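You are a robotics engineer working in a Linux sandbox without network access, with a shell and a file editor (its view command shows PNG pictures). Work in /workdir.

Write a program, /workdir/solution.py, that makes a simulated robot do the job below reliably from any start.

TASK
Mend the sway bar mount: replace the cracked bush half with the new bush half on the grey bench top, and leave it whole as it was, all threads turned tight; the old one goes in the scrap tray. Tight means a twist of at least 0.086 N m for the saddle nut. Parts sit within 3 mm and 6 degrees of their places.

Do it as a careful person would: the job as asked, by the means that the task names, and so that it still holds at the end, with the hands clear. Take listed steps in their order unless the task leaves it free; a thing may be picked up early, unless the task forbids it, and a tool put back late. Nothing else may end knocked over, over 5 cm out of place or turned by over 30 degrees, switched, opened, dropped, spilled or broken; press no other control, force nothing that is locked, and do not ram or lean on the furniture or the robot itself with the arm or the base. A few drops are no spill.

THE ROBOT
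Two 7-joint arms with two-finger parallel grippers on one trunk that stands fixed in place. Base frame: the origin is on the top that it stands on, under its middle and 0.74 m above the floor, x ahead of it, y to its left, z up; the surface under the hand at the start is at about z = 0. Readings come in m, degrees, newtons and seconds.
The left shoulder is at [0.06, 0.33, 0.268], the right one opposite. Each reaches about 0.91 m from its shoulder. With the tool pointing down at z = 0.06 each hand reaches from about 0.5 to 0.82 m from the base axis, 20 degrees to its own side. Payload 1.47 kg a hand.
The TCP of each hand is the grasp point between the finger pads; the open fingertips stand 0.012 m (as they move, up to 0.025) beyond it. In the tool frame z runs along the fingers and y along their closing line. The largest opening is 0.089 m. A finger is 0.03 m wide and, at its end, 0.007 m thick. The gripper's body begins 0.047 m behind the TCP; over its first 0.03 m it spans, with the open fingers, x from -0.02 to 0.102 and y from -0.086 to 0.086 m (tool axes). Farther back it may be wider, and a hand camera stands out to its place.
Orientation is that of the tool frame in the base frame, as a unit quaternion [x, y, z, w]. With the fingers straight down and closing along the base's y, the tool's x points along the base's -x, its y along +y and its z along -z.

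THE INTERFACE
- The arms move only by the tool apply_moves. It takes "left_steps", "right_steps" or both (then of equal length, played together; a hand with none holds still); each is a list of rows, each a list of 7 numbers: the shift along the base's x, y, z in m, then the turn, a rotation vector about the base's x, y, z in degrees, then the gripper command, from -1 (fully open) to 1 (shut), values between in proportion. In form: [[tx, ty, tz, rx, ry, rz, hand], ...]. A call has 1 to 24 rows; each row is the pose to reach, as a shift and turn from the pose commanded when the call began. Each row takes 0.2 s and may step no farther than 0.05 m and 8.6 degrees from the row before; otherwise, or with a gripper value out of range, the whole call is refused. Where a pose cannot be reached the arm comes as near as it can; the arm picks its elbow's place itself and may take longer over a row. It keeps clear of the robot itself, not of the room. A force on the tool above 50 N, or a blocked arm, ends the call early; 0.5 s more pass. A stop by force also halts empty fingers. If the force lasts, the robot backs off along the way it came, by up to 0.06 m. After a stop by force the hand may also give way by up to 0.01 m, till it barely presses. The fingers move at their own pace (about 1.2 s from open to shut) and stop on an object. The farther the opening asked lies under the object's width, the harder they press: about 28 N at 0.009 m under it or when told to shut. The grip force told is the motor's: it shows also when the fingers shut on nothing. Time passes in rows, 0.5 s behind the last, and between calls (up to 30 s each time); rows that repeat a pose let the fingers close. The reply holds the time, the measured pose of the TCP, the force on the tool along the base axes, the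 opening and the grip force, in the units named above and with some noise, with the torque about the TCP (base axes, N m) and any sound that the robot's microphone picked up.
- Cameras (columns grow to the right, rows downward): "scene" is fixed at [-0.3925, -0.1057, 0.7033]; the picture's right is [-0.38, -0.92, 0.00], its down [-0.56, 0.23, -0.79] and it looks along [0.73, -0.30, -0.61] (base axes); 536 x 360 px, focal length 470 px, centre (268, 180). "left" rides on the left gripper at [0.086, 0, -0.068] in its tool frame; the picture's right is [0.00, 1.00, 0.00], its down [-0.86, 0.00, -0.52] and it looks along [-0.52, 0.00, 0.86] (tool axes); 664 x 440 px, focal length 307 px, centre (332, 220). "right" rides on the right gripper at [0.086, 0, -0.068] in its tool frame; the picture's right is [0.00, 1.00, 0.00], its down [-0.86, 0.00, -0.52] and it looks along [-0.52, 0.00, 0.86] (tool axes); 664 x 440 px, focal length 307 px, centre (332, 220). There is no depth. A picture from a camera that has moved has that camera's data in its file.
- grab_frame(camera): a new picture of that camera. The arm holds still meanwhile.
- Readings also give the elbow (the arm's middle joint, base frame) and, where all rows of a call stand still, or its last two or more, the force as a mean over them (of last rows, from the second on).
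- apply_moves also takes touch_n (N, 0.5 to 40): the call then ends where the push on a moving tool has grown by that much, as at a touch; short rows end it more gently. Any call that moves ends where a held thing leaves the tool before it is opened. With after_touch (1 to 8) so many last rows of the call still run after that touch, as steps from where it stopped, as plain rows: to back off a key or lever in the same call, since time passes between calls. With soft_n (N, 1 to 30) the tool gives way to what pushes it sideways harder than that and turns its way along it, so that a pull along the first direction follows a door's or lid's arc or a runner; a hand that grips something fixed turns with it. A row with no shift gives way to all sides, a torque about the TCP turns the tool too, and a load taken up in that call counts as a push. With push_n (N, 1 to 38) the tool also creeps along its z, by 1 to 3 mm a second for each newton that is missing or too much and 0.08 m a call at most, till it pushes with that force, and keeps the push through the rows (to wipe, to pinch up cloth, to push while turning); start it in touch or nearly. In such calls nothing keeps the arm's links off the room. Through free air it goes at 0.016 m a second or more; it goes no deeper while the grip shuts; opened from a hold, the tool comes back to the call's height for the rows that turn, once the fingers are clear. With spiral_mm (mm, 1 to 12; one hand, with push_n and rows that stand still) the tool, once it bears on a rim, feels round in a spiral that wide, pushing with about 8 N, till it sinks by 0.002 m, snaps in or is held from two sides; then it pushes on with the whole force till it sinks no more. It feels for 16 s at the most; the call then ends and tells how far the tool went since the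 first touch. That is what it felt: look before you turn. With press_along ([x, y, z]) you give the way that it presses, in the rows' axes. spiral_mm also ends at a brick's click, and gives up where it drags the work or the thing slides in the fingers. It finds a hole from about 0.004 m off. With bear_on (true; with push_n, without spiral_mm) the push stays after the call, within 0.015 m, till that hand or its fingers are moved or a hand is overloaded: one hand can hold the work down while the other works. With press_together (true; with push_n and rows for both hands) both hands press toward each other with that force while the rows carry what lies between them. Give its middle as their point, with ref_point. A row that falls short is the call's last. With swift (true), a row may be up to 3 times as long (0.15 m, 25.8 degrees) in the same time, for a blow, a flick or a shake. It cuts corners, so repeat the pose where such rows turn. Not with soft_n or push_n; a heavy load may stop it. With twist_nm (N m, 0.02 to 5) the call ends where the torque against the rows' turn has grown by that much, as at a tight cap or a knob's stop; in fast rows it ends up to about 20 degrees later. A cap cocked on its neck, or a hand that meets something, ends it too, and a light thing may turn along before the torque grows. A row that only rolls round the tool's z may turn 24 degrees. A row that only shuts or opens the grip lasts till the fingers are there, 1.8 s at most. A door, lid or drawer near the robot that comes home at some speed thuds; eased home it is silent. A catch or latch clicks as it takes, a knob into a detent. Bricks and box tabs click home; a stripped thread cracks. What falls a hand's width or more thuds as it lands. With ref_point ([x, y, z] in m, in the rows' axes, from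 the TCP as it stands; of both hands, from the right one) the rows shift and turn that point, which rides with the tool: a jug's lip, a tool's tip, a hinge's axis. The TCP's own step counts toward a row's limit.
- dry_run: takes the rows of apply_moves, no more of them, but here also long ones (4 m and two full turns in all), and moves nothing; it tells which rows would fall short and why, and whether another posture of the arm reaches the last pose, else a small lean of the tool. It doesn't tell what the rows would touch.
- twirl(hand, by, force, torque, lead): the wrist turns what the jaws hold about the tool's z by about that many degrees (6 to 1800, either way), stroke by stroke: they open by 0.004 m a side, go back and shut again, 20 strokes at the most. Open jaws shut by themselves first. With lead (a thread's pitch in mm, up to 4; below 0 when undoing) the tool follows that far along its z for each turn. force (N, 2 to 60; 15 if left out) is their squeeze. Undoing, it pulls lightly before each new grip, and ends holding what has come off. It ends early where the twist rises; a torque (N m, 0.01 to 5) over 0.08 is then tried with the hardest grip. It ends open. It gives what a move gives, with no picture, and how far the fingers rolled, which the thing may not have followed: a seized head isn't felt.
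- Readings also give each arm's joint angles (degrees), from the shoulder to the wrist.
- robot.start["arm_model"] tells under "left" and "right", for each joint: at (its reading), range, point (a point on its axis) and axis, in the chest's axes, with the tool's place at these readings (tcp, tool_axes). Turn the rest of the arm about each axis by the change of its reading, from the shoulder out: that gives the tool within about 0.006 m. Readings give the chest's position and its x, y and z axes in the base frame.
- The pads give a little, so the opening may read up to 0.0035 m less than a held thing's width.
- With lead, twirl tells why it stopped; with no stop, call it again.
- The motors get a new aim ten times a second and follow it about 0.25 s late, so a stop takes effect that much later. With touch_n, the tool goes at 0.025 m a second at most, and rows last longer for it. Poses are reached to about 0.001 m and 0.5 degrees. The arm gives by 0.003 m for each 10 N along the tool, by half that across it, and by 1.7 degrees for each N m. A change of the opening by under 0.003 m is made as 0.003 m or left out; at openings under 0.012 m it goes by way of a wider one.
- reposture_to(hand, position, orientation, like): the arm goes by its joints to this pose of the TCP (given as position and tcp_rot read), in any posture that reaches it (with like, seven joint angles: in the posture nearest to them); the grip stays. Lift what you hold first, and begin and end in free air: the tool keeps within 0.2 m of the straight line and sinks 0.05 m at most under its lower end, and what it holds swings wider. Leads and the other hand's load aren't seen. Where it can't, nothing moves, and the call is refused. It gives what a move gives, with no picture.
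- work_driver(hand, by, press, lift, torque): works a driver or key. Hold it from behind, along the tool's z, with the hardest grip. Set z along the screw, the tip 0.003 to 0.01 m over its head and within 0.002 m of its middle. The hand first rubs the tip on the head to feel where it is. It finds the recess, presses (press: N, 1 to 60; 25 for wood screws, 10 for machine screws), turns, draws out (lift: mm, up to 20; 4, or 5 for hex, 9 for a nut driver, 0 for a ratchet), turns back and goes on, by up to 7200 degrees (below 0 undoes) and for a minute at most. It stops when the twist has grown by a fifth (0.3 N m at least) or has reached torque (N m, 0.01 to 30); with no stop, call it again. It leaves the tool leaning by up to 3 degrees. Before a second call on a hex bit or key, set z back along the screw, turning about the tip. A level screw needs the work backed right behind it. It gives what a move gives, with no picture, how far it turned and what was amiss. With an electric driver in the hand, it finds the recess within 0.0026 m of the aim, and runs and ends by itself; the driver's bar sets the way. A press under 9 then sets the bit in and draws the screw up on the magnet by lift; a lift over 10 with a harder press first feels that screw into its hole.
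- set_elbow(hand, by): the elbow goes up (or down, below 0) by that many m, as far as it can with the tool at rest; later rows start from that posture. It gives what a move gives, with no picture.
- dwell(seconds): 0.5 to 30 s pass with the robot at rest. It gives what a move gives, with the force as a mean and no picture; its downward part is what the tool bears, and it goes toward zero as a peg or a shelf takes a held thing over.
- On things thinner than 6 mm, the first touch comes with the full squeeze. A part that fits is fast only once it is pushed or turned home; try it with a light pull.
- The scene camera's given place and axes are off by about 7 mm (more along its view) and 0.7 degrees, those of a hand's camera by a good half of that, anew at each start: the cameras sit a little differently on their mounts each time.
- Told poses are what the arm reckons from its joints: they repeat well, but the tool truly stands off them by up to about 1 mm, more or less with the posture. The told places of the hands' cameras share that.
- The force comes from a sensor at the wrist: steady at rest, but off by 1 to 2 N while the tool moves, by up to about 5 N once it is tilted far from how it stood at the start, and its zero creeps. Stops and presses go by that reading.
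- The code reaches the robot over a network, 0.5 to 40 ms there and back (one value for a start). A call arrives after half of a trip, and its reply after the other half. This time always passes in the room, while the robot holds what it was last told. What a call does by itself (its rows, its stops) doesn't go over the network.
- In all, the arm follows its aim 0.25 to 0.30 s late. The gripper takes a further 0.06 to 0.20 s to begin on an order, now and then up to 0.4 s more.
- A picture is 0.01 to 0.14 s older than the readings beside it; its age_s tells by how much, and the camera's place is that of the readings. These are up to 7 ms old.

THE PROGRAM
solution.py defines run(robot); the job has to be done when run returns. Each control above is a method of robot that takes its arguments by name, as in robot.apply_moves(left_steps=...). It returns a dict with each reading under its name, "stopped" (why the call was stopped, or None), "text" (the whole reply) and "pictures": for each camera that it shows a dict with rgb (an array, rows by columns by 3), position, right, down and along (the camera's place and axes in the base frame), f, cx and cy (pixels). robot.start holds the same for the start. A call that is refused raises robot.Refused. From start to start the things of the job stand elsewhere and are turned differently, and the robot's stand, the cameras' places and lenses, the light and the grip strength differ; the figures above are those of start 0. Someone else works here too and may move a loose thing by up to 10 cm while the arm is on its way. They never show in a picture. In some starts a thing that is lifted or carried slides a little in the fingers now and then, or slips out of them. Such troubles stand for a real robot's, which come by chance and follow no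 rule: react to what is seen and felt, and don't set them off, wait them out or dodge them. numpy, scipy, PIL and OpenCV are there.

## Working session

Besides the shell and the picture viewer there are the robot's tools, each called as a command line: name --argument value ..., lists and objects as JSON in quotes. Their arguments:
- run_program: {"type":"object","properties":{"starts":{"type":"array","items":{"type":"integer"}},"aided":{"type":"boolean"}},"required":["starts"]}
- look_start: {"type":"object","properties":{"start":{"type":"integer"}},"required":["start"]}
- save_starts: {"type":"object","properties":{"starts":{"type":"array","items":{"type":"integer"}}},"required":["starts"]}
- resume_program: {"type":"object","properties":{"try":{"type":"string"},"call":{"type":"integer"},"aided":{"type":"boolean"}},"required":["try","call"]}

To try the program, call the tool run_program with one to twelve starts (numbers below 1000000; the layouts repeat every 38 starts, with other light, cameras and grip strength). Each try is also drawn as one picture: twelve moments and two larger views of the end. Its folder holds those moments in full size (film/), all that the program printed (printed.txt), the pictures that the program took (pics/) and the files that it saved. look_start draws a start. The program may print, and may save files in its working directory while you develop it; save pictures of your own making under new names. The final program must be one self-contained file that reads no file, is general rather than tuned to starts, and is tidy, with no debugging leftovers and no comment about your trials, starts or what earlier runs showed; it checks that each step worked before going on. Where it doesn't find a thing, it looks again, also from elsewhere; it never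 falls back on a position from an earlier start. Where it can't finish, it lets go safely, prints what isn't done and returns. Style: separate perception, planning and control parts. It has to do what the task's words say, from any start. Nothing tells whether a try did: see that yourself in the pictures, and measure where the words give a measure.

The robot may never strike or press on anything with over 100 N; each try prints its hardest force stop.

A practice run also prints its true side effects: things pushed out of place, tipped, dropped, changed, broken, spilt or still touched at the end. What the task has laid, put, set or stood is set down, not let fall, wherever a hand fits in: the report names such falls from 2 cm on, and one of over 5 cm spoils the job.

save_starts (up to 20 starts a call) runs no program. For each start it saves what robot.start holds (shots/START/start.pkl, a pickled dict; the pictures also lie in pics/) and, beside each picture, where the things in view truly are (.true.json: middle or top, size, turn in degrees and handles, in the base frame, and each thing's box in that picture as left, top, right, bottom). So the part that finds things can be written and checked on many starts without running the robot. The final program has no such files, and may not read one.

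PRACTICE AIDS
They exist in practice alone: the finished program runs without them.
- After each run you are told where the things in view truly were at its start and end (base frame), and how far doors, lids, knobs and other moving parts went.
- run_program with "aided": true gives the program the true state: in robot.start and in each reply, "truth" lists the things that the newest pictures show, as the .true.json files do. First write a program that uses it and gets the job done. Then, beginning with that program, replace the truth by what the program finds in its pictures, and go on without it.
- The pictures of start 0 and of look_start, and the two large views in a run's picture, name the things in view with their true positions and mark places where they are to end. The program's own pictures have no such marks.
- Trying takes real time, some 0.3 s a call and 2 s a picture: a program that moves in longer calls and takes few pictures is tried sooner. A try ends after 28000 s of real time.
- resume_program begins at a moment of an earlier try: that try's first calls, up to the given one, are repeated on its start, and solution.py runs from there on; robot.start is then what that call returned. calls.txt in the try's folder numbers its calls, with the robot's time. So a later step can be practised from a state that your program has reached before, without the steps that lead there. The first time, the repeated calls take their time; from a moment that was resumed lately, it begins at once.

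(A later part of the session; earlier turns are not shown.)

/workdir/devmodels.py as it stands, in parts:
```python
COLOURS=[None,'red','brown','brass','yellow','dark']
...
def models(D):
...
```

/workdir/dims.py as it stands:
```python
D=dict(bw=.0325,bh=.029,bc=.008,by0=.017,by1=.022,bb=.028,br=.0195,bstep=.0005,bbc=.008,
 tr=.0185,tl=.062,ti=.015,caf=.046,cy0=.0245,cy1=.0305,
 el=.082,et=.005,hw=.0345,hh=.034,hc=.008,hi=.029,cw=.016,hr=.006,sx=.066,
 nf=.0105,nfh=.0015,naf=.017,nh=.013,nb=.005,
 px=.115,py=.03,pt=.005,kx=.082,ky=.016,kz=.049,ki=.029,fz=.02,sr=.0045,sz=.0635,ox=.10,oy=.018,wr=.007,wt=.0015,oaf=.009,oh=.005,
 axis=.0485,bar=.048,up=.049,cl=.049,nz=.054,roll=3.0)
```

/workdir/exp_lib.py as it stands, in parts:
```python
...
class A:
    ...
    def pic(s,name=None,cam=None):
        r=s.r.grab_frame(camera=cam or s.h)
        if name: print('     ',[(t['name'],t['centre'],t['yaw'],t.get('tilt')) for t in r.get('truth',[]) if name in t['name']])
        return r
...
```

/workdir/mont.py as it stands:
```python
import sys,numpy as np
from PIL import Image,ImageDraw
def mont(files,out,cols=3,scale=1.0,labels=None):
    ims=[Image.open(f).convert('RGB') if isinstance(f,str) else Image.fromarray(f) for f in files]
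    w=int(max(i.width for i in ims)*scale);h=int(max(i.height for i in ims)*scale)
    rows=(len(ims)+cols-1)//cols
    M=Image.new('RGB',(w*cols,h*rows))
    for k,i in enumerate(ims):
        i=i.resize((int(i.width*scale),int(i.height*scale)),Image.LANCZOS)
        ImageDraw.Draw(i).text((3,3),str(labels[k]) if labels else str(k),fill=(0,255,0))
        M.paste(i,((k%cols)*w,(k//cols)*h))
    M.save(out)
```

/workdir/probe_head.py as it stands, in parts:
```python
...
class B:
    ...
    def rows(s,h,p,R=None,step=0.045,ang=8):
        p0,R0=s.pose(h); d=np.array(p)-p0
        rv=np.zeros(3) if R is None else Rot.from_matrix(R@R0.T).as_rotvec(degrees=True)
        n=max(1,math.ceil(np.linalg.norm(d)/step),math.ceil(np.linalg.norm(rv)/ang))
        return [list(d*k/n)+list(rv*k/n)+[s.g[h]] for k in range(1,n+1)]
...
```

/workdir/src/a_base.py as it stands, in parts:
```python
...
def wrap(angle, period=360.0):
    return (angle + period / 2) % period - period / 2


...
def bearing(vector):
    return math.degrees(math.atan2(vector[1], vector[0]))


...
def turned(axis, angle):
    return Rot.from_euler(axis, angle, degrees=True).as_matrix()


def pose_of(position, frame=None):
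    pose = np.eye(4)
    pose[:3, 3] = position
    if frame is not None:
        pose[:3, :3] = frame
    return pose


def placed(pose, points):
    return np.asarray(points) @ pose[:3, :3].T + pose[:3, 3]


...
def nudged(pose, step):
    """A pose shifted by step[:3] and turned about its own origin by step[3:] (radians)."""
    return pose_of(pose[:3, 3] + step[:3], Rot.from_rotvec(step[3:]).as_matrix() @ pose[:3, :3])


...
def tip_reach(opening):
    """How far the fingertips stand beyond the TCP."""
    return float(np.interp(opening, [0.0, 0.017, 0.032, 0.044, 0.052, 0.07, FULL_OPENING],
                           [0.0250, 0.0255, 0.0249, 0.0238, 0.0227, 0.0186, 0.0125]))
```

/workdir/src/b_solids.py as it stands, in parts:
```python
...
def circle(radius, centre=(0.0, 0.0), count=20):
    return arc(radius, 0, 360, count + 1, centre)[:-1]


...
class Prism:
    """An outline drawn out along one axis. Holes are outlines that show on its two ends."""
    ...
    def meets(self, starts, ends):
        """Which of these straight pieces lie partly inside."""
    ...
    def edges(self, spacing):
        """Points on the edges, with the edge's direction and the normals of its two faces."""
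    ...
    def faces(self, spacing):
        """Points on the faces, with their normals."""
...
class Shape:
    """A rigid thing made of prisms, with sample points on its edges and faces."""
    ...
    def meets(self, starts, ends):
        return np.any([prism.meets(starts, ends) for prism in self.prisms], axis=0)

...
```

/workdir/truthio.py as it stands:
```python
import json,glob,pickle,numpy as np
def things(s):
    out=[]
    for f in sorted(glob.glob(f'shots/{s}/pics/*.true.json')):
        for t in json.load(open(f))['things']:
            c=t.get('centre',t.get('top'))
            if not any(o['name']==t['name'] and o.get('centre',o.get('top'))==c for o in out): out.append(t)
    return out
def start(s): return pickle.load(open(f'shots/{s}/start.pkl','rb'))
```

```bash
cd /workdir && cat > src/d_vision.py <<'E'
# ---------------------------------------------------------------------------- perception: pictures

BINS = 8


def unit(vectors):
    return vectors / (np.linalg.norm(vectors, axis=-1, keepdims=True) + 1e-12)


def ramp(values, low, high):
    return np.clip((values - low) / (high - low), 0, 1)


def colour_maps(rgb):
    """How much each pixel looks like each of COLOURS, with the bench taken as grey."""
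    logs = np.log(cv2.GaussianBlur(rgb.astype(np.float32), (0, 0), 1.0) + 6)
    light = logs.mean(2)
    warm, yellow = logs[..., 0] - logs[..., 1], logs[..., 1] - logs[..., 2]
    plain = (light > np.percentile(light, 40)) & (np.abs(warm) < 0.35) & (np.abs(yellow) < 0.35)
    if plain.any():
        warm, yellow = warm - np.median(warm[plain]), yellow - np.median(yellow[plain])
        light = light - np.median(light[plain])
    golden = ramp(yellow, 0.2, 0.4) * ramp(yellow - warm, 0.0, 0.15)
    red = ramp(warm, 0.33, 0.5) * ramp(warm - yellow, 0.05, 0.25)
    maps = {None: 0 * light, 'red': red, 'brass': golden, 'yellow': golden * ramp(yellow, 0.5, 0.8),
            'brown': ramp(warm, 0.04, 0.12) * (1 - red) * (1 - golden),
            'dark': ramp(-light, 0.3, 0.6) * (1 - red) * (1 - golden)}
    return np.stack([maps[colour] for colour in COLOURS]).astype(np.float32)


class Picture:
    """A picture with its camera's place, its edges and its colours."""

    def __init__(self, shot, camera_error=None, blockers=()):
        self.rgb = np.ascontiguousarray(shot['rgb'], np.uint8)
        axes = np.column_stack([shot['right'], shot['down'], shot['along']])
        self.told = pose_of(shot['position'], Rot.from_matrix(axes).as_matrix())
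        self.pose = self.told if camera_error is None else self.told @ camera_error
        self.focal = float(shot['f'])
        self.centre = np.array([shot['cx'], shot['cy']]) - 0.5
        self.size = np.array(self.rgb.shape[1::-1])
        self.blockers = list(blockers)
        self.colours = colour_maps(self.rgb)
        shade = cv2.GaussianBlur(np.sqrt(self.rgb.astype(np.float32) + 8), (0, 0), 0.8)
        self.slopes = [cv2.Sobel(shade, cv2.CV_32F, *way, scale=0.125) for way in ((1, 0), (0, 1))]
        self.grain = max(0.02, float(np.median(np.hypot(*self.slopes).mean(2))))
        self.gaps = self.edge_distances()

    @property
    def eye(self):
        return self.pose[:3, 3]

    def edge_distances(self):
        """For each direction of an edge, how far each pixel is from such an edge."""
        sx, sy = self.slopes
        xx, xy, yy = (sx * sx).mean(2), (sx * sy).mean(2), (sy * sy).mean(2)
        angle = 0.5 * np.arctan2(2 * xy, xx - yy)
        strength = 1000 * np.sqrt(xx + yy)
        low = 1000 * max(0.06, 2.2 * self.grain)
        self.edges = cv2.Canny((strength * np.cos(angle)).astype(np.int16),
                               (strength * np.sin(angle)).astype(np.int16), low, 2 * low, L2gradient=True) > 0
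        way = angle / np.pi * BINS
        return np.stack([cv2.distanceTransform((~self.edges | (np.abs(wrap(way - k, BINS)) > 1.1)).astype(np.uint8),
                                               cv2.DIST_L2, 3) for k in range(BINS)])

    def project(self, points):
        local = (points - self.eye) @ self.pose[:3, :3]
        return self.centre + self.focal * local[..., :2] / np.maximum(local[..., 2:], 1e-3)

    def on_level(self, pixels, z):
        """Where the rays through these pixels meet a level plane."""
        flat = (np.asarray(pixels) - self.centre) / self.focal
        rays = np.concatenate([flat, np.ones_like(flat[..., :1])], -1) @ self.pose[:3, :3].T
        return self.eye + rays * (z - self.eye[2]) / np.minimum(rays[..., 2:], -1e-3)

    def read(self, layers, layer, pixels):
        column, row = np.moveaxis(np.clip(pixels + 0.5, 0, self.size - 1).astype(int), -1, 0)
        return layers[layer, row, column]

    def shows(self, points, bodies=()):
        """Which points are in the picture and behind none of these (shape, pose) pairs or the fingers."""
        pixels = self.project(points)
        seen = ((pixels > 2) & (pixels < self.size - 3)).all(1)
        for shape, pose in list(bodies) + self.blockers:
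            back = np.linalg.inv(pose)
            starts, eye = placed(back, points[seen]), placed(back, self.eye)
            share = np.clip((starts * (starts - eye)).sum(1) / ((starts - eye) ** 2).sum(1), 0, 1)
            near = np.linalg.norm(starts + share[:, None] * (eye - starts), axis=1) < shape.radius
            if near.any():
                seen[np.flatnonzero(seen)[near]] = ~shape.meets(starts[near], eye)
        return seen

    def outline(self, shape, pose, others=()):
        """The points of a shape's edges that should show, and the edges' directions."""
        points = placed(pose, shape.edges[:, 0])
        way, first, second = np.moveaxis(shape.edges[:, 1:] @ pose[:3, :3].T, 1, 0)
        sight = unit(self.eye - points)
        fronts = ((first * sight).sum(1) > 0).astype(int) + ((second * sight).sum(1) > 0)
        keep = ((fronts == 1) | (fronts == 2) & shape.sharp) & (np.abs((way * sight).sum(1)) < 0.95)
        lifted = points + 8e-4 * sight + 1.5e-4 * (first + second)
        keep[keep] = self.shows(lifted[keep], [(shape, pose), *others])
        return points[keep], way[keep]

    def surface(self, shape, pose, others=()):
        """The points of a shape's coloured faces that should show, and their colours."""
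        points, normals = placed(pose, shape.faces[:, 0]), shape.faces[:, 1] @ pose[:3, :3].T
        keep = ((normals * unit(self.eye - points)).sum(1) > 0.25) & (shape.colours > 0)
        keep[keep] = self.shows((points + 4e-4 * normals)[keep], [(shape, pose), *others])
        return points[keep], shape.colours[keep]

    def across(self, points, ways):
        """The pixels of edge points and the picture's directions across those edges."""
        pixels = self.project(points)
        return pixels, unit(self.project(points + 1e-4 * ways) - pixels)[..., ::-1] * [1, -1]

    def edge_gaps(self, pixels, normals):
        bins = np.round(np.arctan2(normals[..., 1], normals[..., 0]) / np.pi * BINS).astype(int) % BINS
        return self.read(self.gaps, bins, pixels)

    def match(self, points, ways, reach):
        """Looks across each edge point for the picture's edge, up to reach pixels away.

        Gives how far off it is, how that changes with the point's place, and how sure it is.
        """
        pixels, normals = self.across(points, ways)
        steps = np.arange(-math.ceil(reach) - 1, math.ceil(reach) + 1.1, 0.5)
        track = (pixels[:, None] + steps[:, None] * normals[:, None]).astype(np.float32)
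        slope = 0
        for aside in (-1, 0, 1):
            line = track + (aside * normals[:, None, ::-1] * [1, -1]).astype(np.float32)
            for k in (0, 1):
                taken = cv2.remap(self.slopes[k], line, None, cv2.INTER_CUBIC, borderMode=cv2.BORDER_REPLICATE)
                slope = slope + taken * normals[:, k, None, None] / 3
        strength = np.sqrt((slope ** 2).mean(2))
        before, here, after = strength[:, :-2], strength[:, 1:-1], strength[:, 2:]
        sure = (here >= before) * (here > after) * ramp(here, 1.5 * self.grain, 0.2 + 2 * self.grain)
        best = np.arange(len(points)), (sure * (1 + 0.3 * here) * np.exp(-(steps[1:-1] / reach) ** 2)).argmax(1)
        bend = np.minimum(before[best] - 2 * here[best] + after[best], -1e-6)
        offsets = steps[1:-1][best[1]] + np.clip(0.25 * (before[best] - after[best]) / bend, -0.25, 0.25)
        depths = (points - self.eye) @ self.pose[:3, 2]
        inward = -(normals * (pixels - self.centre)).sum(1) / self.focal
        pulls = np.column_stack([normals, inward]) @ self.pose[:3, :3].T * (self.focal / depths)[:, None]
        return offsets, pulls, sure[best] / (1 + (2.5 * offsets / reach) ** 2) ** 2


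def edge_equations(picture, shape, pose, others, reach):
    """Matched edge points, their offsets and weights, and how shifts and turns about the origin move them."""
    points, ways = picture.outline(shape, pose, others)
    if not len(points):
        return np.zeros(0), np.zeros(0), np.zeros((0, 6))
    offsets, pulls, weights = picture.match(points, ways, reach)
    return offsets, weights, np.hstack([pulls, np.cross(points, pulls)])


def about(rows, pose):
    """Rows of edge_equations, for shifts along a pose's axes and turns about them."""
    pulls = rows[:, :3]
    return np.hstack([pulls @ pose[:3, :3], (rows[:, 3:] - np.cross(pose[:3, 3], pulls)) @ pose[:3, :3]])


def stepped(pose, step):
    """A pose shifted and turned in its own axes."""
    return pose @ nudged(np.eye(4), step)


def steps_between(first, second):
    change = np.linalg.inv(first) @ second
    return np.concatenate([change[:3, 3], Rot.from_matrix(change[:3, :3]).as_rotvec()])
E
cat > devvis.py <<'E'
from devmodels import *
import json
exec(open('src/d_vision.py').read())
def shot(f):
    c=json.load(open(f.replace('.png','.json'))); c={k:np.array(v) for k,v in c.items()}; c['rgb']=cv2.imread(f)[...,::-1].copy(); return c
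def overlay(pic,bodies,s=3,box=None,gamma=1.4):
    im=(255*(pic.rgb/255)**(1/gamma)).astype('u1'); im=cv2.resize(im,None,fx=s,fy=s,interpolation=cv2.INTER_CUBIC)
    allp=[]
    for i,(sh,po) in enumerate(bodies):
        p,w=pic.outline(sh,po,bodies[:i]+bodies[i+1:])
        uv=pic.project(p); allp.append(uv)
        for u,v in (uv+.5)*s-.5: cv2.circle(im,(int(round(u)),int(round(v))),1,[(0,255,0),(0,255,255),(255,0,255),(80,120,255),(255,255,255)][i%5],-1)
    if box=='auto':
        a=np.vstack(allp); box=np.r_[np.maximum(a.min(0)-12,0),a.max(0)+12].astype(int)
    if box is not None: im=im[box[1]*s:box[3]*s,box[0]*s:box[2]*s]
    return im
E
cat > t1.py <<'E'
from devvis import *
from dims import D
from mont import mont
import time
M,S=models(D)
mount=pose_of([.2121,-.2546,0],turned('z',-45))
def bodies(names,mount): return [(M[n.rstrip('AB')],mount@S[n]) for n in names]
ALL=list(S)
t=time.time()
P=[Picture(shot(f'runs/005_start3/pics/{n:03d}_right.png')) for n in (7,9,12,19,24)]
print(time.time()-t,[p.grain for p in P])
err=np.eye(4)
for reach in (12,12,8,8,5,5,3,3,2,2):
    H=np.diag(1/np.r_[[.004]*3,[.008]*3,.02,.02,.001,1e-4,1e-4,.1]**2); g=np.zeros(12); g[:6]=-H[:6,:6]@steps_between(np.eye(4),err)
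    for p in P:
        p.pose=p.told@err; B=bodies(ALL,mount)
        for i,(sh,po) in enumerate(B):
            o,w,r=edge_equations(p,sh,po,B[:i]+B[i+1:],reach)
            J=np.hstack([-about(r,p.pose),about(r,mount)])
            H+=J.T@(J*w[:,None])*.2; g+=J.T@(w*o)*.2
    d=np.linalg.solve(H,g); err=stepped(err,d[:6]); mount=stepped(mount,d[6:])
    e=steps_between(np.eye(4),err); print(reach,(e[:3]*1000).round(2),np.degrees(e[3:]).round(2),mount[:3,3].round(4),round(bearing(mount[:,0]),2),round(time.time()-t,1))
np.save('err3.npy',err)
for p in P: p.pose=p.told@err
mont([overlay(P[i],bodies(ALL,mount),3,'auto') for i in (1,3)],'pics/m1.png',2)
E
python3 t1.py
```

```text
0.6779496669769287 [0.04395364969968796, 0.04228512942790985, 0.0437912791967392, 0.0384792797267437, 0.0474531464278698]
12 [ 0.91 -0.16  0.35] [ 0.26 -0.14 -0.14] [ 2.122e-01 -2.544e-01 -2.000e-04] -44.94 0.8
12 [ 1.52 -0.52  1.03] [ 0.42 -0.24 -0.13] [ 0.2122 -0.2544 -0.0003] -44.95 0.9
8 [ 1.7  -0.92  1.5 ] [ 0.42 -0.24 -0.12] [ 0.2122 -0.2544 -0.0004] -44.97 1.0
8 [ 1.91 -1.52  1.98] [ 0.32 -0.25 -0.1 ] [ 0.212  -0.2545 -0.0004] -44.98 1.1
5 [ 2.04 -1.7   2.11] [ 0.28 -0.25 -0.09] [ 0.212  -0.2546 -0.0004] -45.0 1.2
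5 [ 2.09 -1.79  2.16] [ 0.26 -0.24 -0.09] [ 0.2119 -0.2547 -0.0003] -45.01 1.3
3 [ 2.11 -1.71  2.06] [ 0.26 -0.23 -0.07] [ 2.119e-01 -2.547e-01 -1.000e-04] -45.02 1.4
3 [ 2.13 -1.64  1.95] [ 0.27 -0.23 -0.06] [ 0.2119 -0.2547  0.    ] -45.02 1.5
2 [ 2.13 -1.52  1.83] [ 0.28 -0.22 -0.05] [ 2.119e-01 -2.547e-01  2.000e-04] -45.03 1.5
2 [ 2.13 -1.41  1.71] [ 0.29 -0.22 -0.04] [ 0.2119 -0.2547  0.0004] -45.03 1.6
```

View /workdir/pics/m1.png

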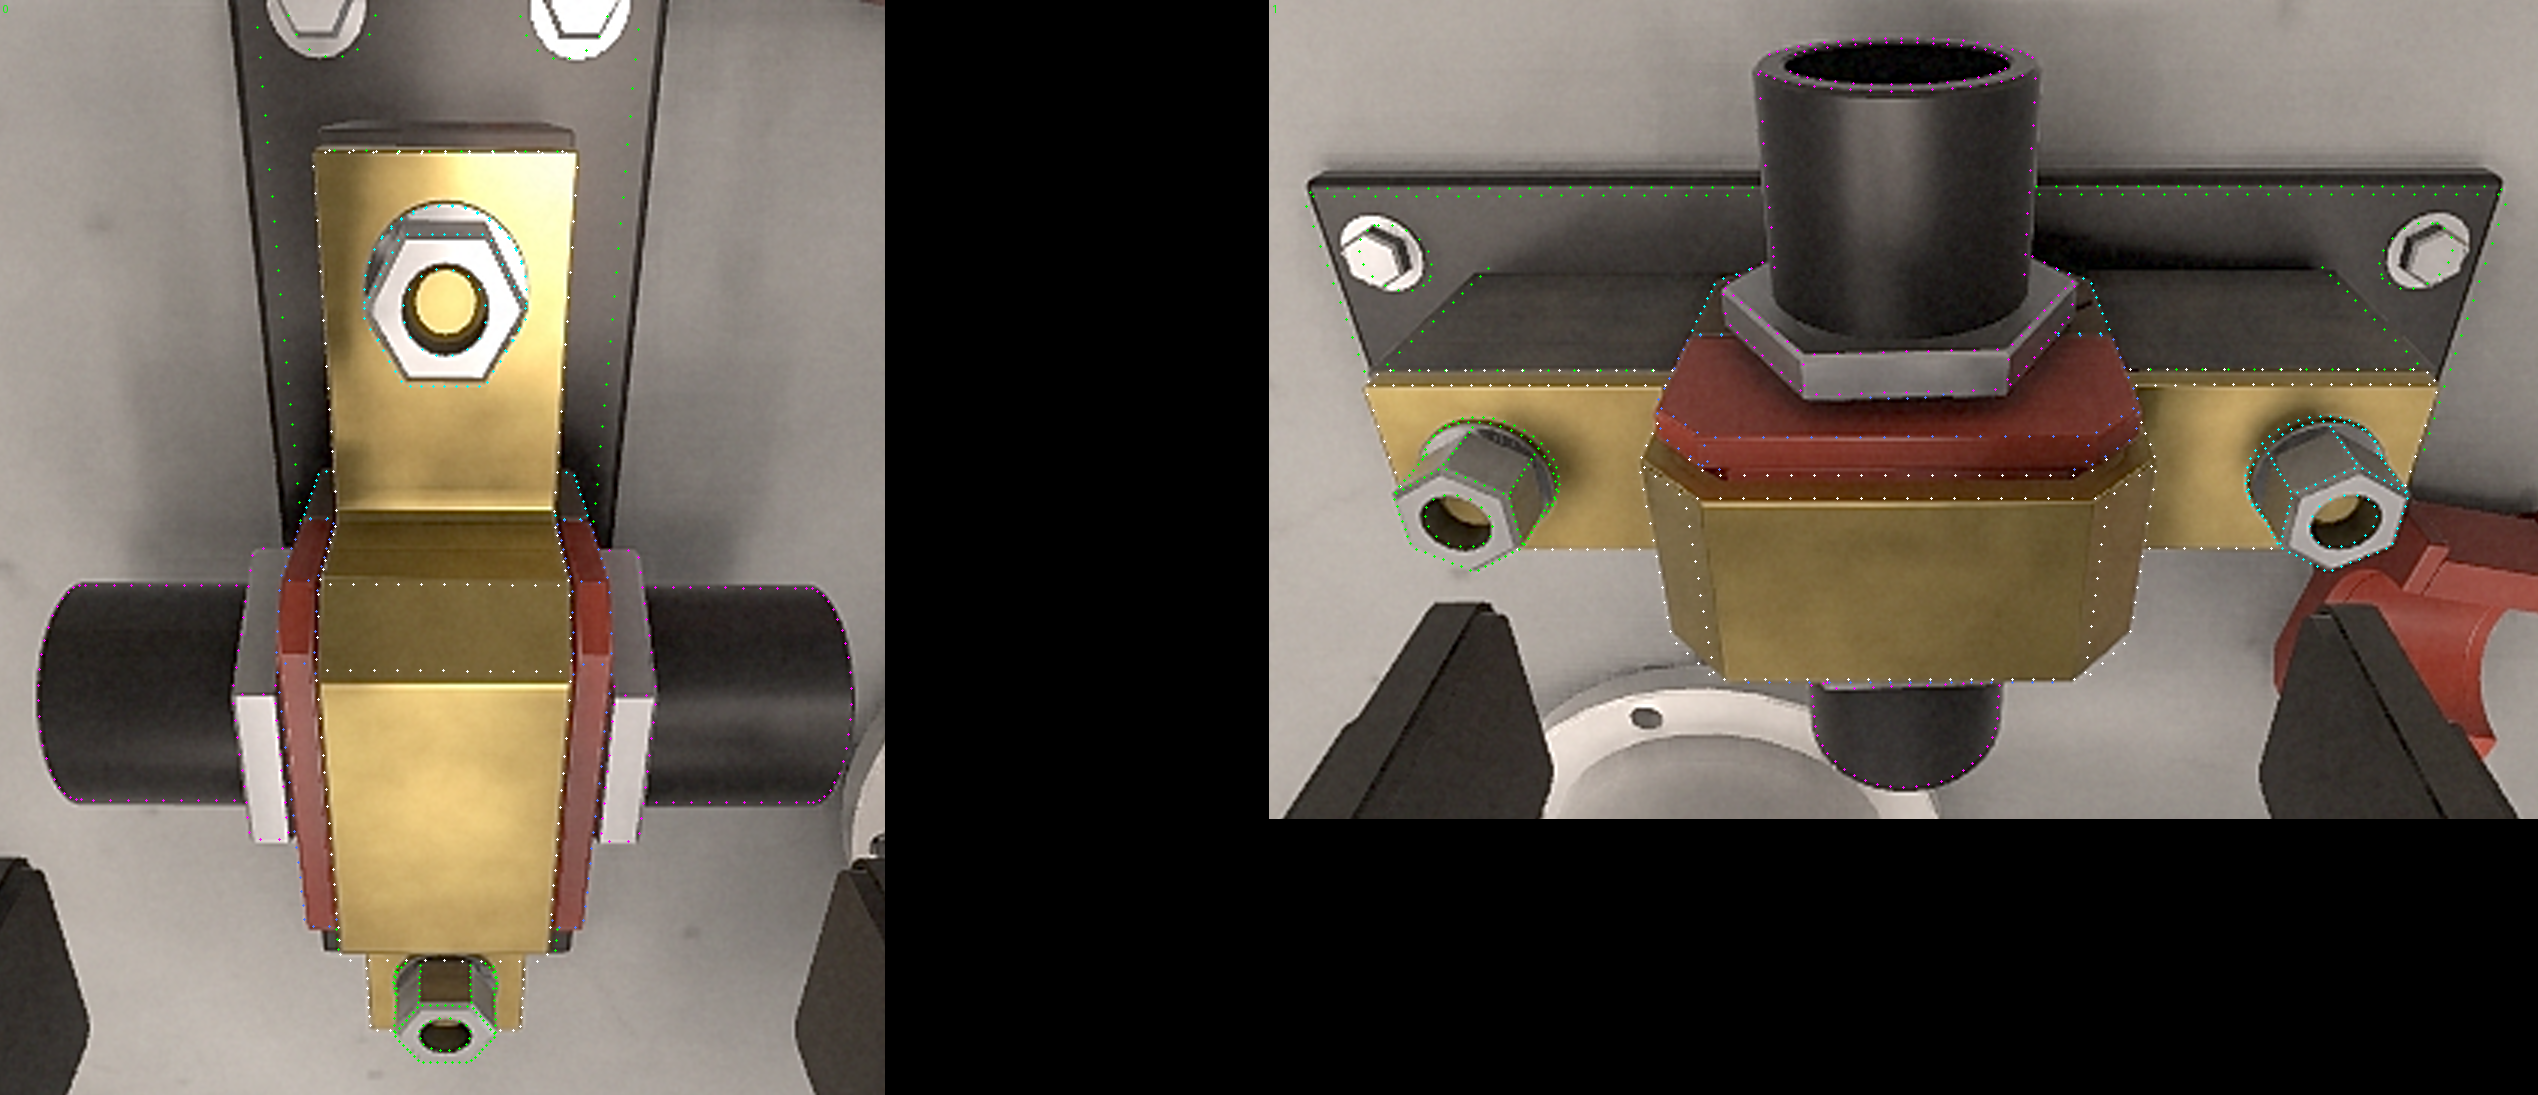

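```bash
cd /workdir && head -5 runs/012_start3/calls.txt | cut -c1-300; cat > t2.py <<'E'
from devvis import *
from mont import mont
err=np.load('err3.npy')
CAM=pose_of([.086,0,-.068],Rot.from_matrix(np.column_stack([[0,1,0],[-.856,0,-.517],[-.517,0,.856]])).as_matrix())
def fingers(w):
    t=tip_reach(w); h=w/2
    return Shape([Prism([(s*h,t),(s*(h+.007),t),(s*(h+.012),t-.03),(s*(h+.032),t-.042),(s*.075,-.05),(s*.075,-.07),(s*h,-.07)],'x',(-.015,.015)) for s in(-1,1)],.004)
L=[]
for f,w in (('012_start3/pics/049',.0888),('012_start3/pics/058',.06),('012_start3/pics/104',.05),('012_start3/pics/098',.017),('014_start3/pics/054',.0168),('012_start3/pics/077',.0413)):
    p=Picture(shot(f'runs/{f}_right.png'),err)
    L.append(overlay(p,[(fingers(w),p.told@np.linalg.inv(CAM))],2,(0,220,664,440),2.0))
mont(L,'pics/m1.png',2,.75)
import pickle
st=pickle.load(open('shots/3/start.pkl','rb'))
p=Picture(st['pictures']['right']); T=pose_of(st['right_position'],Rot.from_quat(st['right_tcp_rot']).as_matrix()); print((np.linalg.inv(T)@p.told).round(4))
E
python3 t2.py
```

```text
1 2.4 s apply_moves
2 8.2 s reposture_to
3 9.6 s apply_moves
4 9.6 s grab_frame
5 11.2 s apply_moves
[[ 1.900e-03 -8.569e-01 -5.155e-01  8.590e-02]
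 [ 1.000e+00  1.500e-03  1.200e-03 -5.000e-04]
 [-3.000e-04 -5.155e-01  8.569e-01 -6.860e-02]
 [ 0.000e+00  0.000e+00  0.000e+00  1.000e+00]]
```

View /workdir/pics/m1.png

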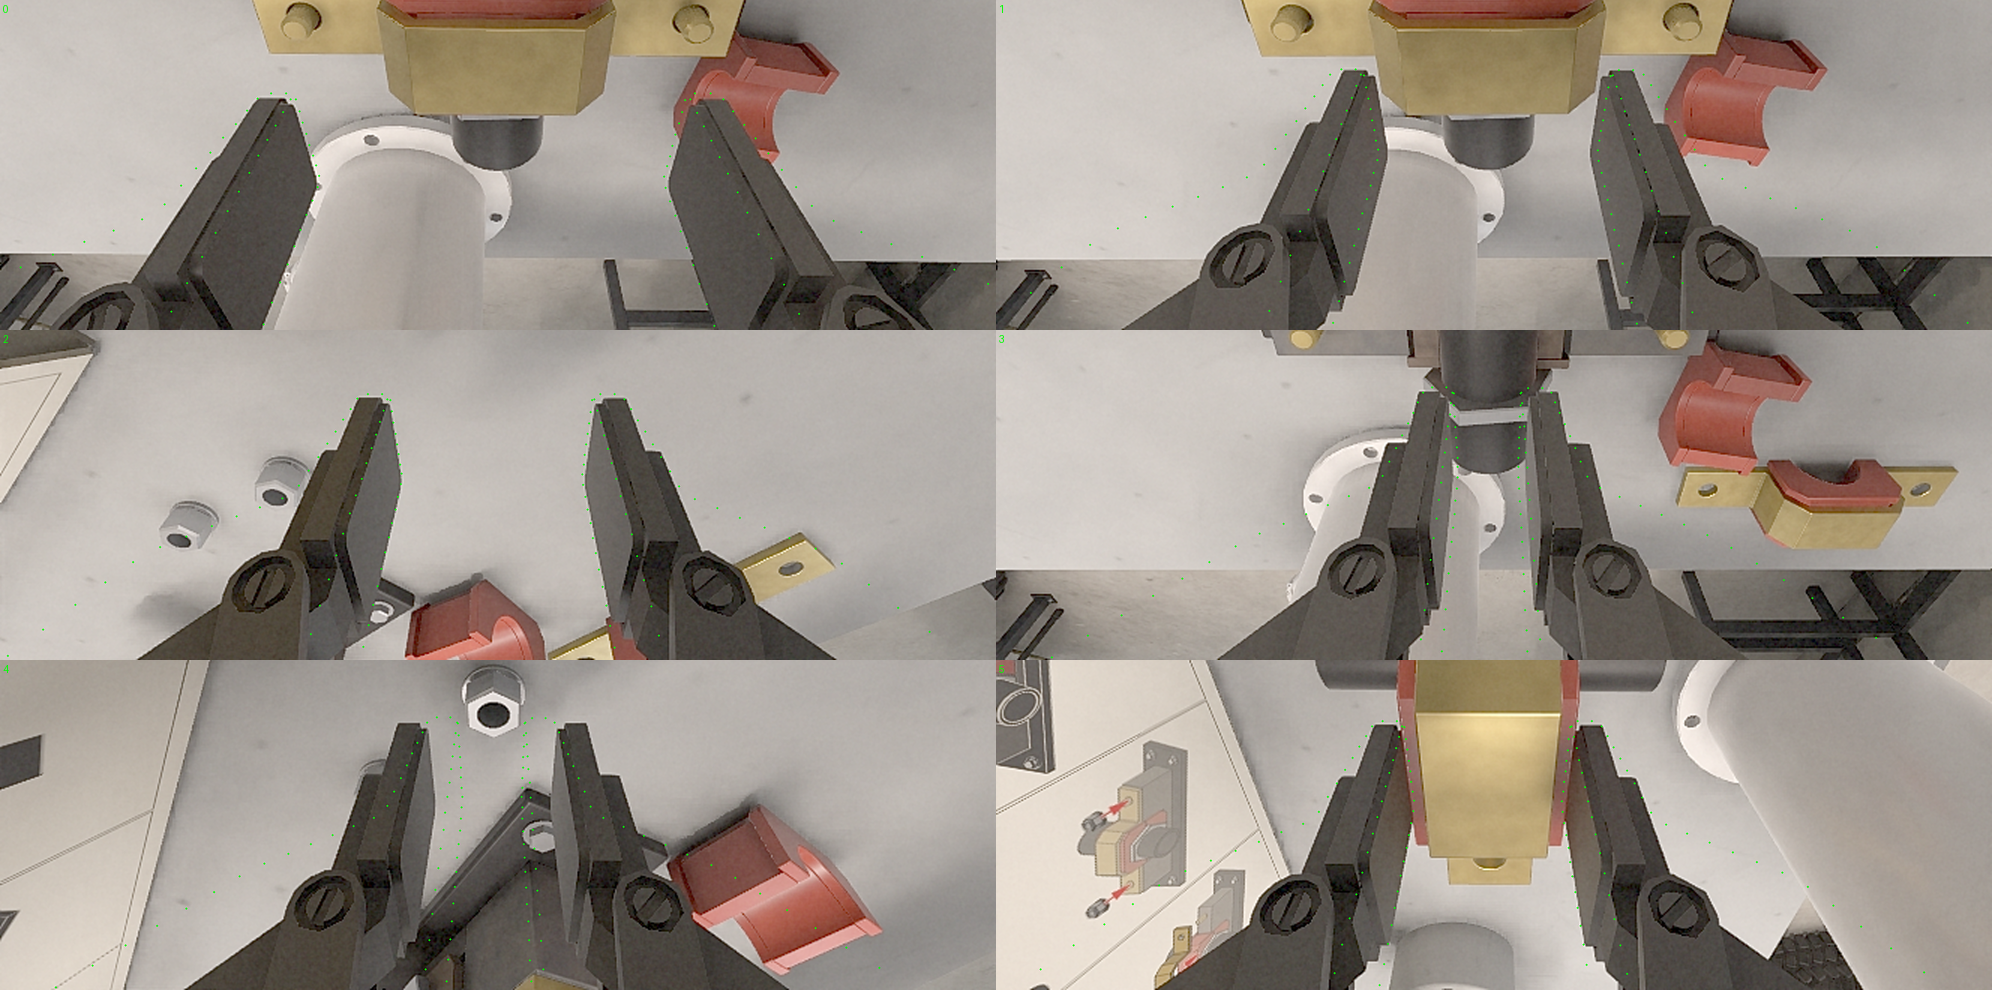

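```bash
cd /workdir && cat > t2.py <<'E'
from devvis import *
from truthio import start
A=[]
for s in range(38):
    st=start(s)
    for h in ('right','left'):
        sh=st['pictures'][h]; axes=np.column_stack([sh['right'],sh['down'],sh['along']])
        T=pose_of(st[h+'_position'],Rot.from_quat(st[h+'_tcp_rot']).as_matrix()); C=np.linalg.inv(T)@pose_of(sh['position'],Rot.from_matrix(axes).as_matrix())
        A.append(np.r_[C[:3,3]*1000,Rot.from_matrix(C[:3,:3]).as_euler('xyz',degrees=True),sh['f'],sh['rgb'].shape[:2],st['pictures']['scene']['f']])
A=np.array(A); print(A.mean(0).round(2),A.std(0).round(2),A.min(0).round(1),A.max(0).round(1),sep='\n')
E
python3 t2.py
cat > fitdims.py <<'E'
from devvis import *
from dims import D
import time,sys
D=dict(D)
CAM=pose_of([.086,0,-.0685],Rot.from_matrix(np.column_stack([[0,1,0],[-.857,0,-.515],[-.515,0,.857]])).as_matrix())
def fingers(w):
    t=tip_reach(w); h=w/2
    return Shape([Prism([(s*(h-.0005),t+.001),(s*(h+.008),t+.001),(s*(h+.013),t-.03),(s*(h+.03),t-.05),(s*.075,-.055),(s*.075,-.07),(s*(h-.0005),-.07)],'x',(-.016,.016)) for s in(-1,1)],.02)
M,S=models(D)
ALL=list(S)
NN=['stand','old','bar','half','clamp']
V=[(f'005_start3/pics/{n:03d}',.0888,ALL,1) for n in (7,9,12,14,17,19,21,24,27,30)]+[('012_start3/pics/049',.0888,NN,1),('012_start3/pics/055',.069,NN,1)]+[('012_start3/pics/087',.06,NN[:3],0),('012_start3/pics/090',.05,NN[:3],0)]+[('012_start3/pics/129',.07,NN[:2],0),('012_start3/pics/131',.06,NN[:2],0),('012_start3/pics/133',.06,NN[:2],0)]
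P=[]
for f,w,names,sp in V:
    p=Picture(shot(f'runs/{f}_right.png')); p.blockers=[(fingers(w),p.told@np.linalg.inv(CAM))]; p.names=names+['spare']*sp; p.own=np.zeros(6); P.append(p)
err=np.load('err3.npy'); mount=pose_of([.2121,-.2546,0],turned('z',-45))
D.update(spx=.2482,spy=-.3908,spa=-146.)
def bodies(M,S,D,names): return [(M['half'],pose_of([D['spx'],D['spy'],D['bh']],turned('z',D['spa']))) if n=='spare' else (M[n.rstrip('AB')],mount@S[n]) for n in names]
keys=[k for k in D if k not in('hi','bbc','fz','oaf','oh')]
sc=np.array([1000. if k in('roll','spa') else 1 for k in keys])
def idx(p,sh,po,others):
    pts,ways=p.outline(sh,po,others); allp=placed(po,sh.edges[:,0])
    from scipy.spatial import cKDTree
    return cKDTree(allp).query(pts)[1] if len(pts) else np.zeros(0,int),pts,ways
for reach in (9,9,6,6,4,4,3,3,2,2,2,2):
    M,S=models(D); alt=[]
    for k,s in zip(keys,sc):
        for e in (1e-6,-1e-6):
            D2=dict(D); D2[k]+=e*s; M2,S2=models(D2)
            if all(len(M2[m].edges)==len(M[m].edges) for m in M): break
        else: M2,S2,D2=M,S,D
        alt.append((M2,S2,D2,e))
    n=len(keys); N=n+12+6*len(P)
    pri=np.r_[[.004]*n,[.004]*3,[.008]*3,.002,.002,1e-5,1e-5,1e-5,.01,([.0002]*3+[.001]*3)*len(P)]
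    H=np.diag(1/pri**2); g=np.zeros(N); g[n+12:]=-np.concatenate([p.own for p in P])/pri[n+12:]**2; tot=[]
    for j,p in enumerate(P):
        p.pose=stepped(p.told@err,p.own); B=bodies(M,S,D,p.names); BB=[bodies(a[0],a[1],a[2],p.names) for a in alt]
        for i,(sh,po) in enumerate(B):
            ix,pts,ways=idx(p,sh,po,B[:i]+B[i+1:])
            if not len(ix): continue
            o,pu,w=p.match(pts,ways,reach); r=np.hstack([pu,np.cross(pts,pu)])
            J=np.zeros((len(o),N))
            for k,b in enumerate(BB): J[:,k]=((placed(b[i][1],b[i][0].edges[ix,0])-pts)*pu).sum(1)/alt[k][3]
            J[:,n:n+6]=-about(r,p.pose); J[:,n+12+6*j:n+18+6*j]=J[:,n:n+6]
            if p.names[i]!='spare': J[:,n+6:n+12]=about(r,mount)
            H+=J.T@(J*w[:,None])*.5; g+=J.T@(w*o)*.5; tot.append((w.sum(),(w*o*o).sum(),len(w)))
    d=np.linalg.solve(H,g)
    for k,s,x in zip(keys,sc,d): D[k]+=x*s
    err=stepped(err,d[n:n+6]); mount=stepped(mount,d[n+6:n+12])
    for j,p in enumerate(P): p.own+=d[n+12+6*j:n+18+6*j]
    e=steps_between(np.eye(4),err); t=np.sum(tot,0); print(reach,(e[:3]*1000).round(2),np.degrees(e[3:]).round(2),mount[:3,3].round(4),round(bearing(mount[:,0]),2),'rms',(t[1]/t[0])**.5,t[0]/t[2],flush=True)
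print({k:round(float(v),5) for k,v in D.items()})
print(np.array([p.own for p in P]).std(0))
open('dims_fit.py','w').write('D='+repr({k:round(float(v),5) for k,v in D.items()})); np.save('err3.npy',err)
from mont import mont
M,S=models(D)
for p in P: p.pose=stepped(p.told@err,p.own)
mont([overlay(P[i],bodies(M,S,D,P[i].names),3,b,1.7) for i,b in ((2,(240,20,600,420)),(5,(110,80,570,380)),(14,(130,100,560,300)),(8,(0,80,440,380)))],'pics/m1.png',2,.8)
E
sed -i 's/py=.03,/py=.036,/; s/kx=.082,/kx=.085,/; s/hc=.008,/hc=.0095,/; s/oy=.018/oy=.0235/; s/ox=.10,/ox=.102,/' dims.py
python3 fitdims.py
```

```text
[ 8.670e+01  2.500e-01 -6.806e+01 -3.113e+01  1.000e-02  9.000e+01
  3.066e+02  4.400e+02  6.640e+02  4.473e+02]
[ 0.81  0.53  0.47  0.05  0.06  0.06  0.    0.    0.   45.63]
[ 8.510e+01 -7.000e-01 -6.900e+01 -3.120e+01 -1.000e-01  8.990e+01
  3.066e+02  4.400e+02  6.640e+02  2.879e+02]
[ 8.890e+01  1.100e+00 -6.650e+01 -3.100e+01  2.000e-01  9.010e+01
  3.066e+02  4.400e+02  6.640e+02  4.945e+02]
9 [ 2.12 -1.15  2.  ] [ 0.38 -0.25  0.03] [ 0.2121 -0.2545 -0.    ] -45.08 rms 1.3634302065657171 0.712963621314067
9 [ 2.04 -1.78  2.87] [ 0.35 -0.21  0.06] [ 0.2121 -0.2545  0.    ] -45.11 rms 1.004478320648679 0.8205100465806099
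6 [ 2.   -2.07  3.31] [ 0.33 -0.19  0.06] [ 0.2121 -0.2546  0.    ] -45.11 rms 0.7296022084918895 0.7918911511342347
6 [ 1.96 -2.22  3.53] [ 0.31 -0.18  0.06] [ 0.2121 -0.2546  0.    ] -45.11 rms 0.7096163803734353 0.8022966969798137
4 [ 1.94 -2.22  3.62] [ 0.31 -0.17  0.05] [ 0.2121 -0.2546  0.    ] -45.1 rms 0.5611156026418445 0.737542550732317
4 [ 1.93 -2.21  3.66] [ 0.32 -0.16  0.05] [ 0.2121 -0.2546  0.    ] -45.1 rms 0.5462732462622845 0.7470117850261705
3 [ 1.91 -2.21  3.71] [ 0.32 -0.16  0.04] [ 0.212  -0.2546  0.    ] -45.08 rms 0.46929572525312413 0.6817575741260333
3 [ 1.9  -2.21  3.74] [ 0.32 -0.15  0.03] [ 0.212  -0.2546  0.    ] -45.08 rms 0.4644298042703048 0.6852020190445504
2 [ 1.89 -2.21  3.79] [ 0.32 -0.15  0.02] [ 0.212  -0.2547  0.    ] -45.06 rms 0.3730358029739063 0.5743703421374711
2 [ 1.89 -2.22  3.83] [ 0.32 -0.15  0.02] [ 0.212  -0.2547  0.    ] -45.06 rms 0.3688172763444132 0.5788614636982279
2 [ 1.89 -2.24  3.87] [ 0.32 -0.15  0.02] [ 0.212  -0.2546  0.    ] -45.06 rms 0.3654089434937467 0.5805246629317062
2 [ 1.89 -2.25  3.9 ] [ 0.32 -0.15  0.01] [ 0.212  -0.2546  0.    ] -45.05 rms 0.3614942782066618 0.5843443258940841
{'bw': 0.0323, 'bh': 0.02727, 'bc': 0.00666, 'by0': 0.01679, 'by1': 0.02187, 'bb': 0.02901, 'br': 0.01947, 'bstep': -0.00026, 'bbc': 0.008, 'tr': 0.01873, 'tl': 0.06176, 'ti': 0.01504, 'caf': 0.04562, 'cy0': 0.02396, 'cy1': 0.03043, 'el': 0.08166, 'et': 0.00464, 'hw': 0.03453, 'hh': 0.03399, 'hc': 0.00995, 'hi': 0.029, 'cw': 0.01587, 'hr': 0.00613, 'sx': 0.06593, 'nf': 0.01063, 'nfh': 4e-05, 'naf': 0.01708, 'nh': 0.01196, 'nb': 0.00519, 'px': 0.11368, 'py': 0.03428, 'pt': 0.0027, 'kx': 0.08385, 'ky': 0.0158, 'kz': 0.04735, 'ki': 0.02905, 'fz': 0.02, 'sr': 0.00363, 'sz': 0.06085, 'ox': 0.10087, 'oy': 0.02106, 'wr': 0.00642, 'wt':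 0.0053, 'oaf': 0.009, 'oh': 0.005, 'axis': 0.04656, 'bar': 0.04686, 'up': 0.04842, 'cl': 0.04765, 'nz': 0.05282, 'roll': 2.81627, 'spx': 0.24749, 'spy': -0.39132, 'spa': -146.13209}
[7.45844007e-05 5.82665103e-05 1.19005883e-04 3.73309878e-04
 3.61439083e-04 2.76618436e-04]
```

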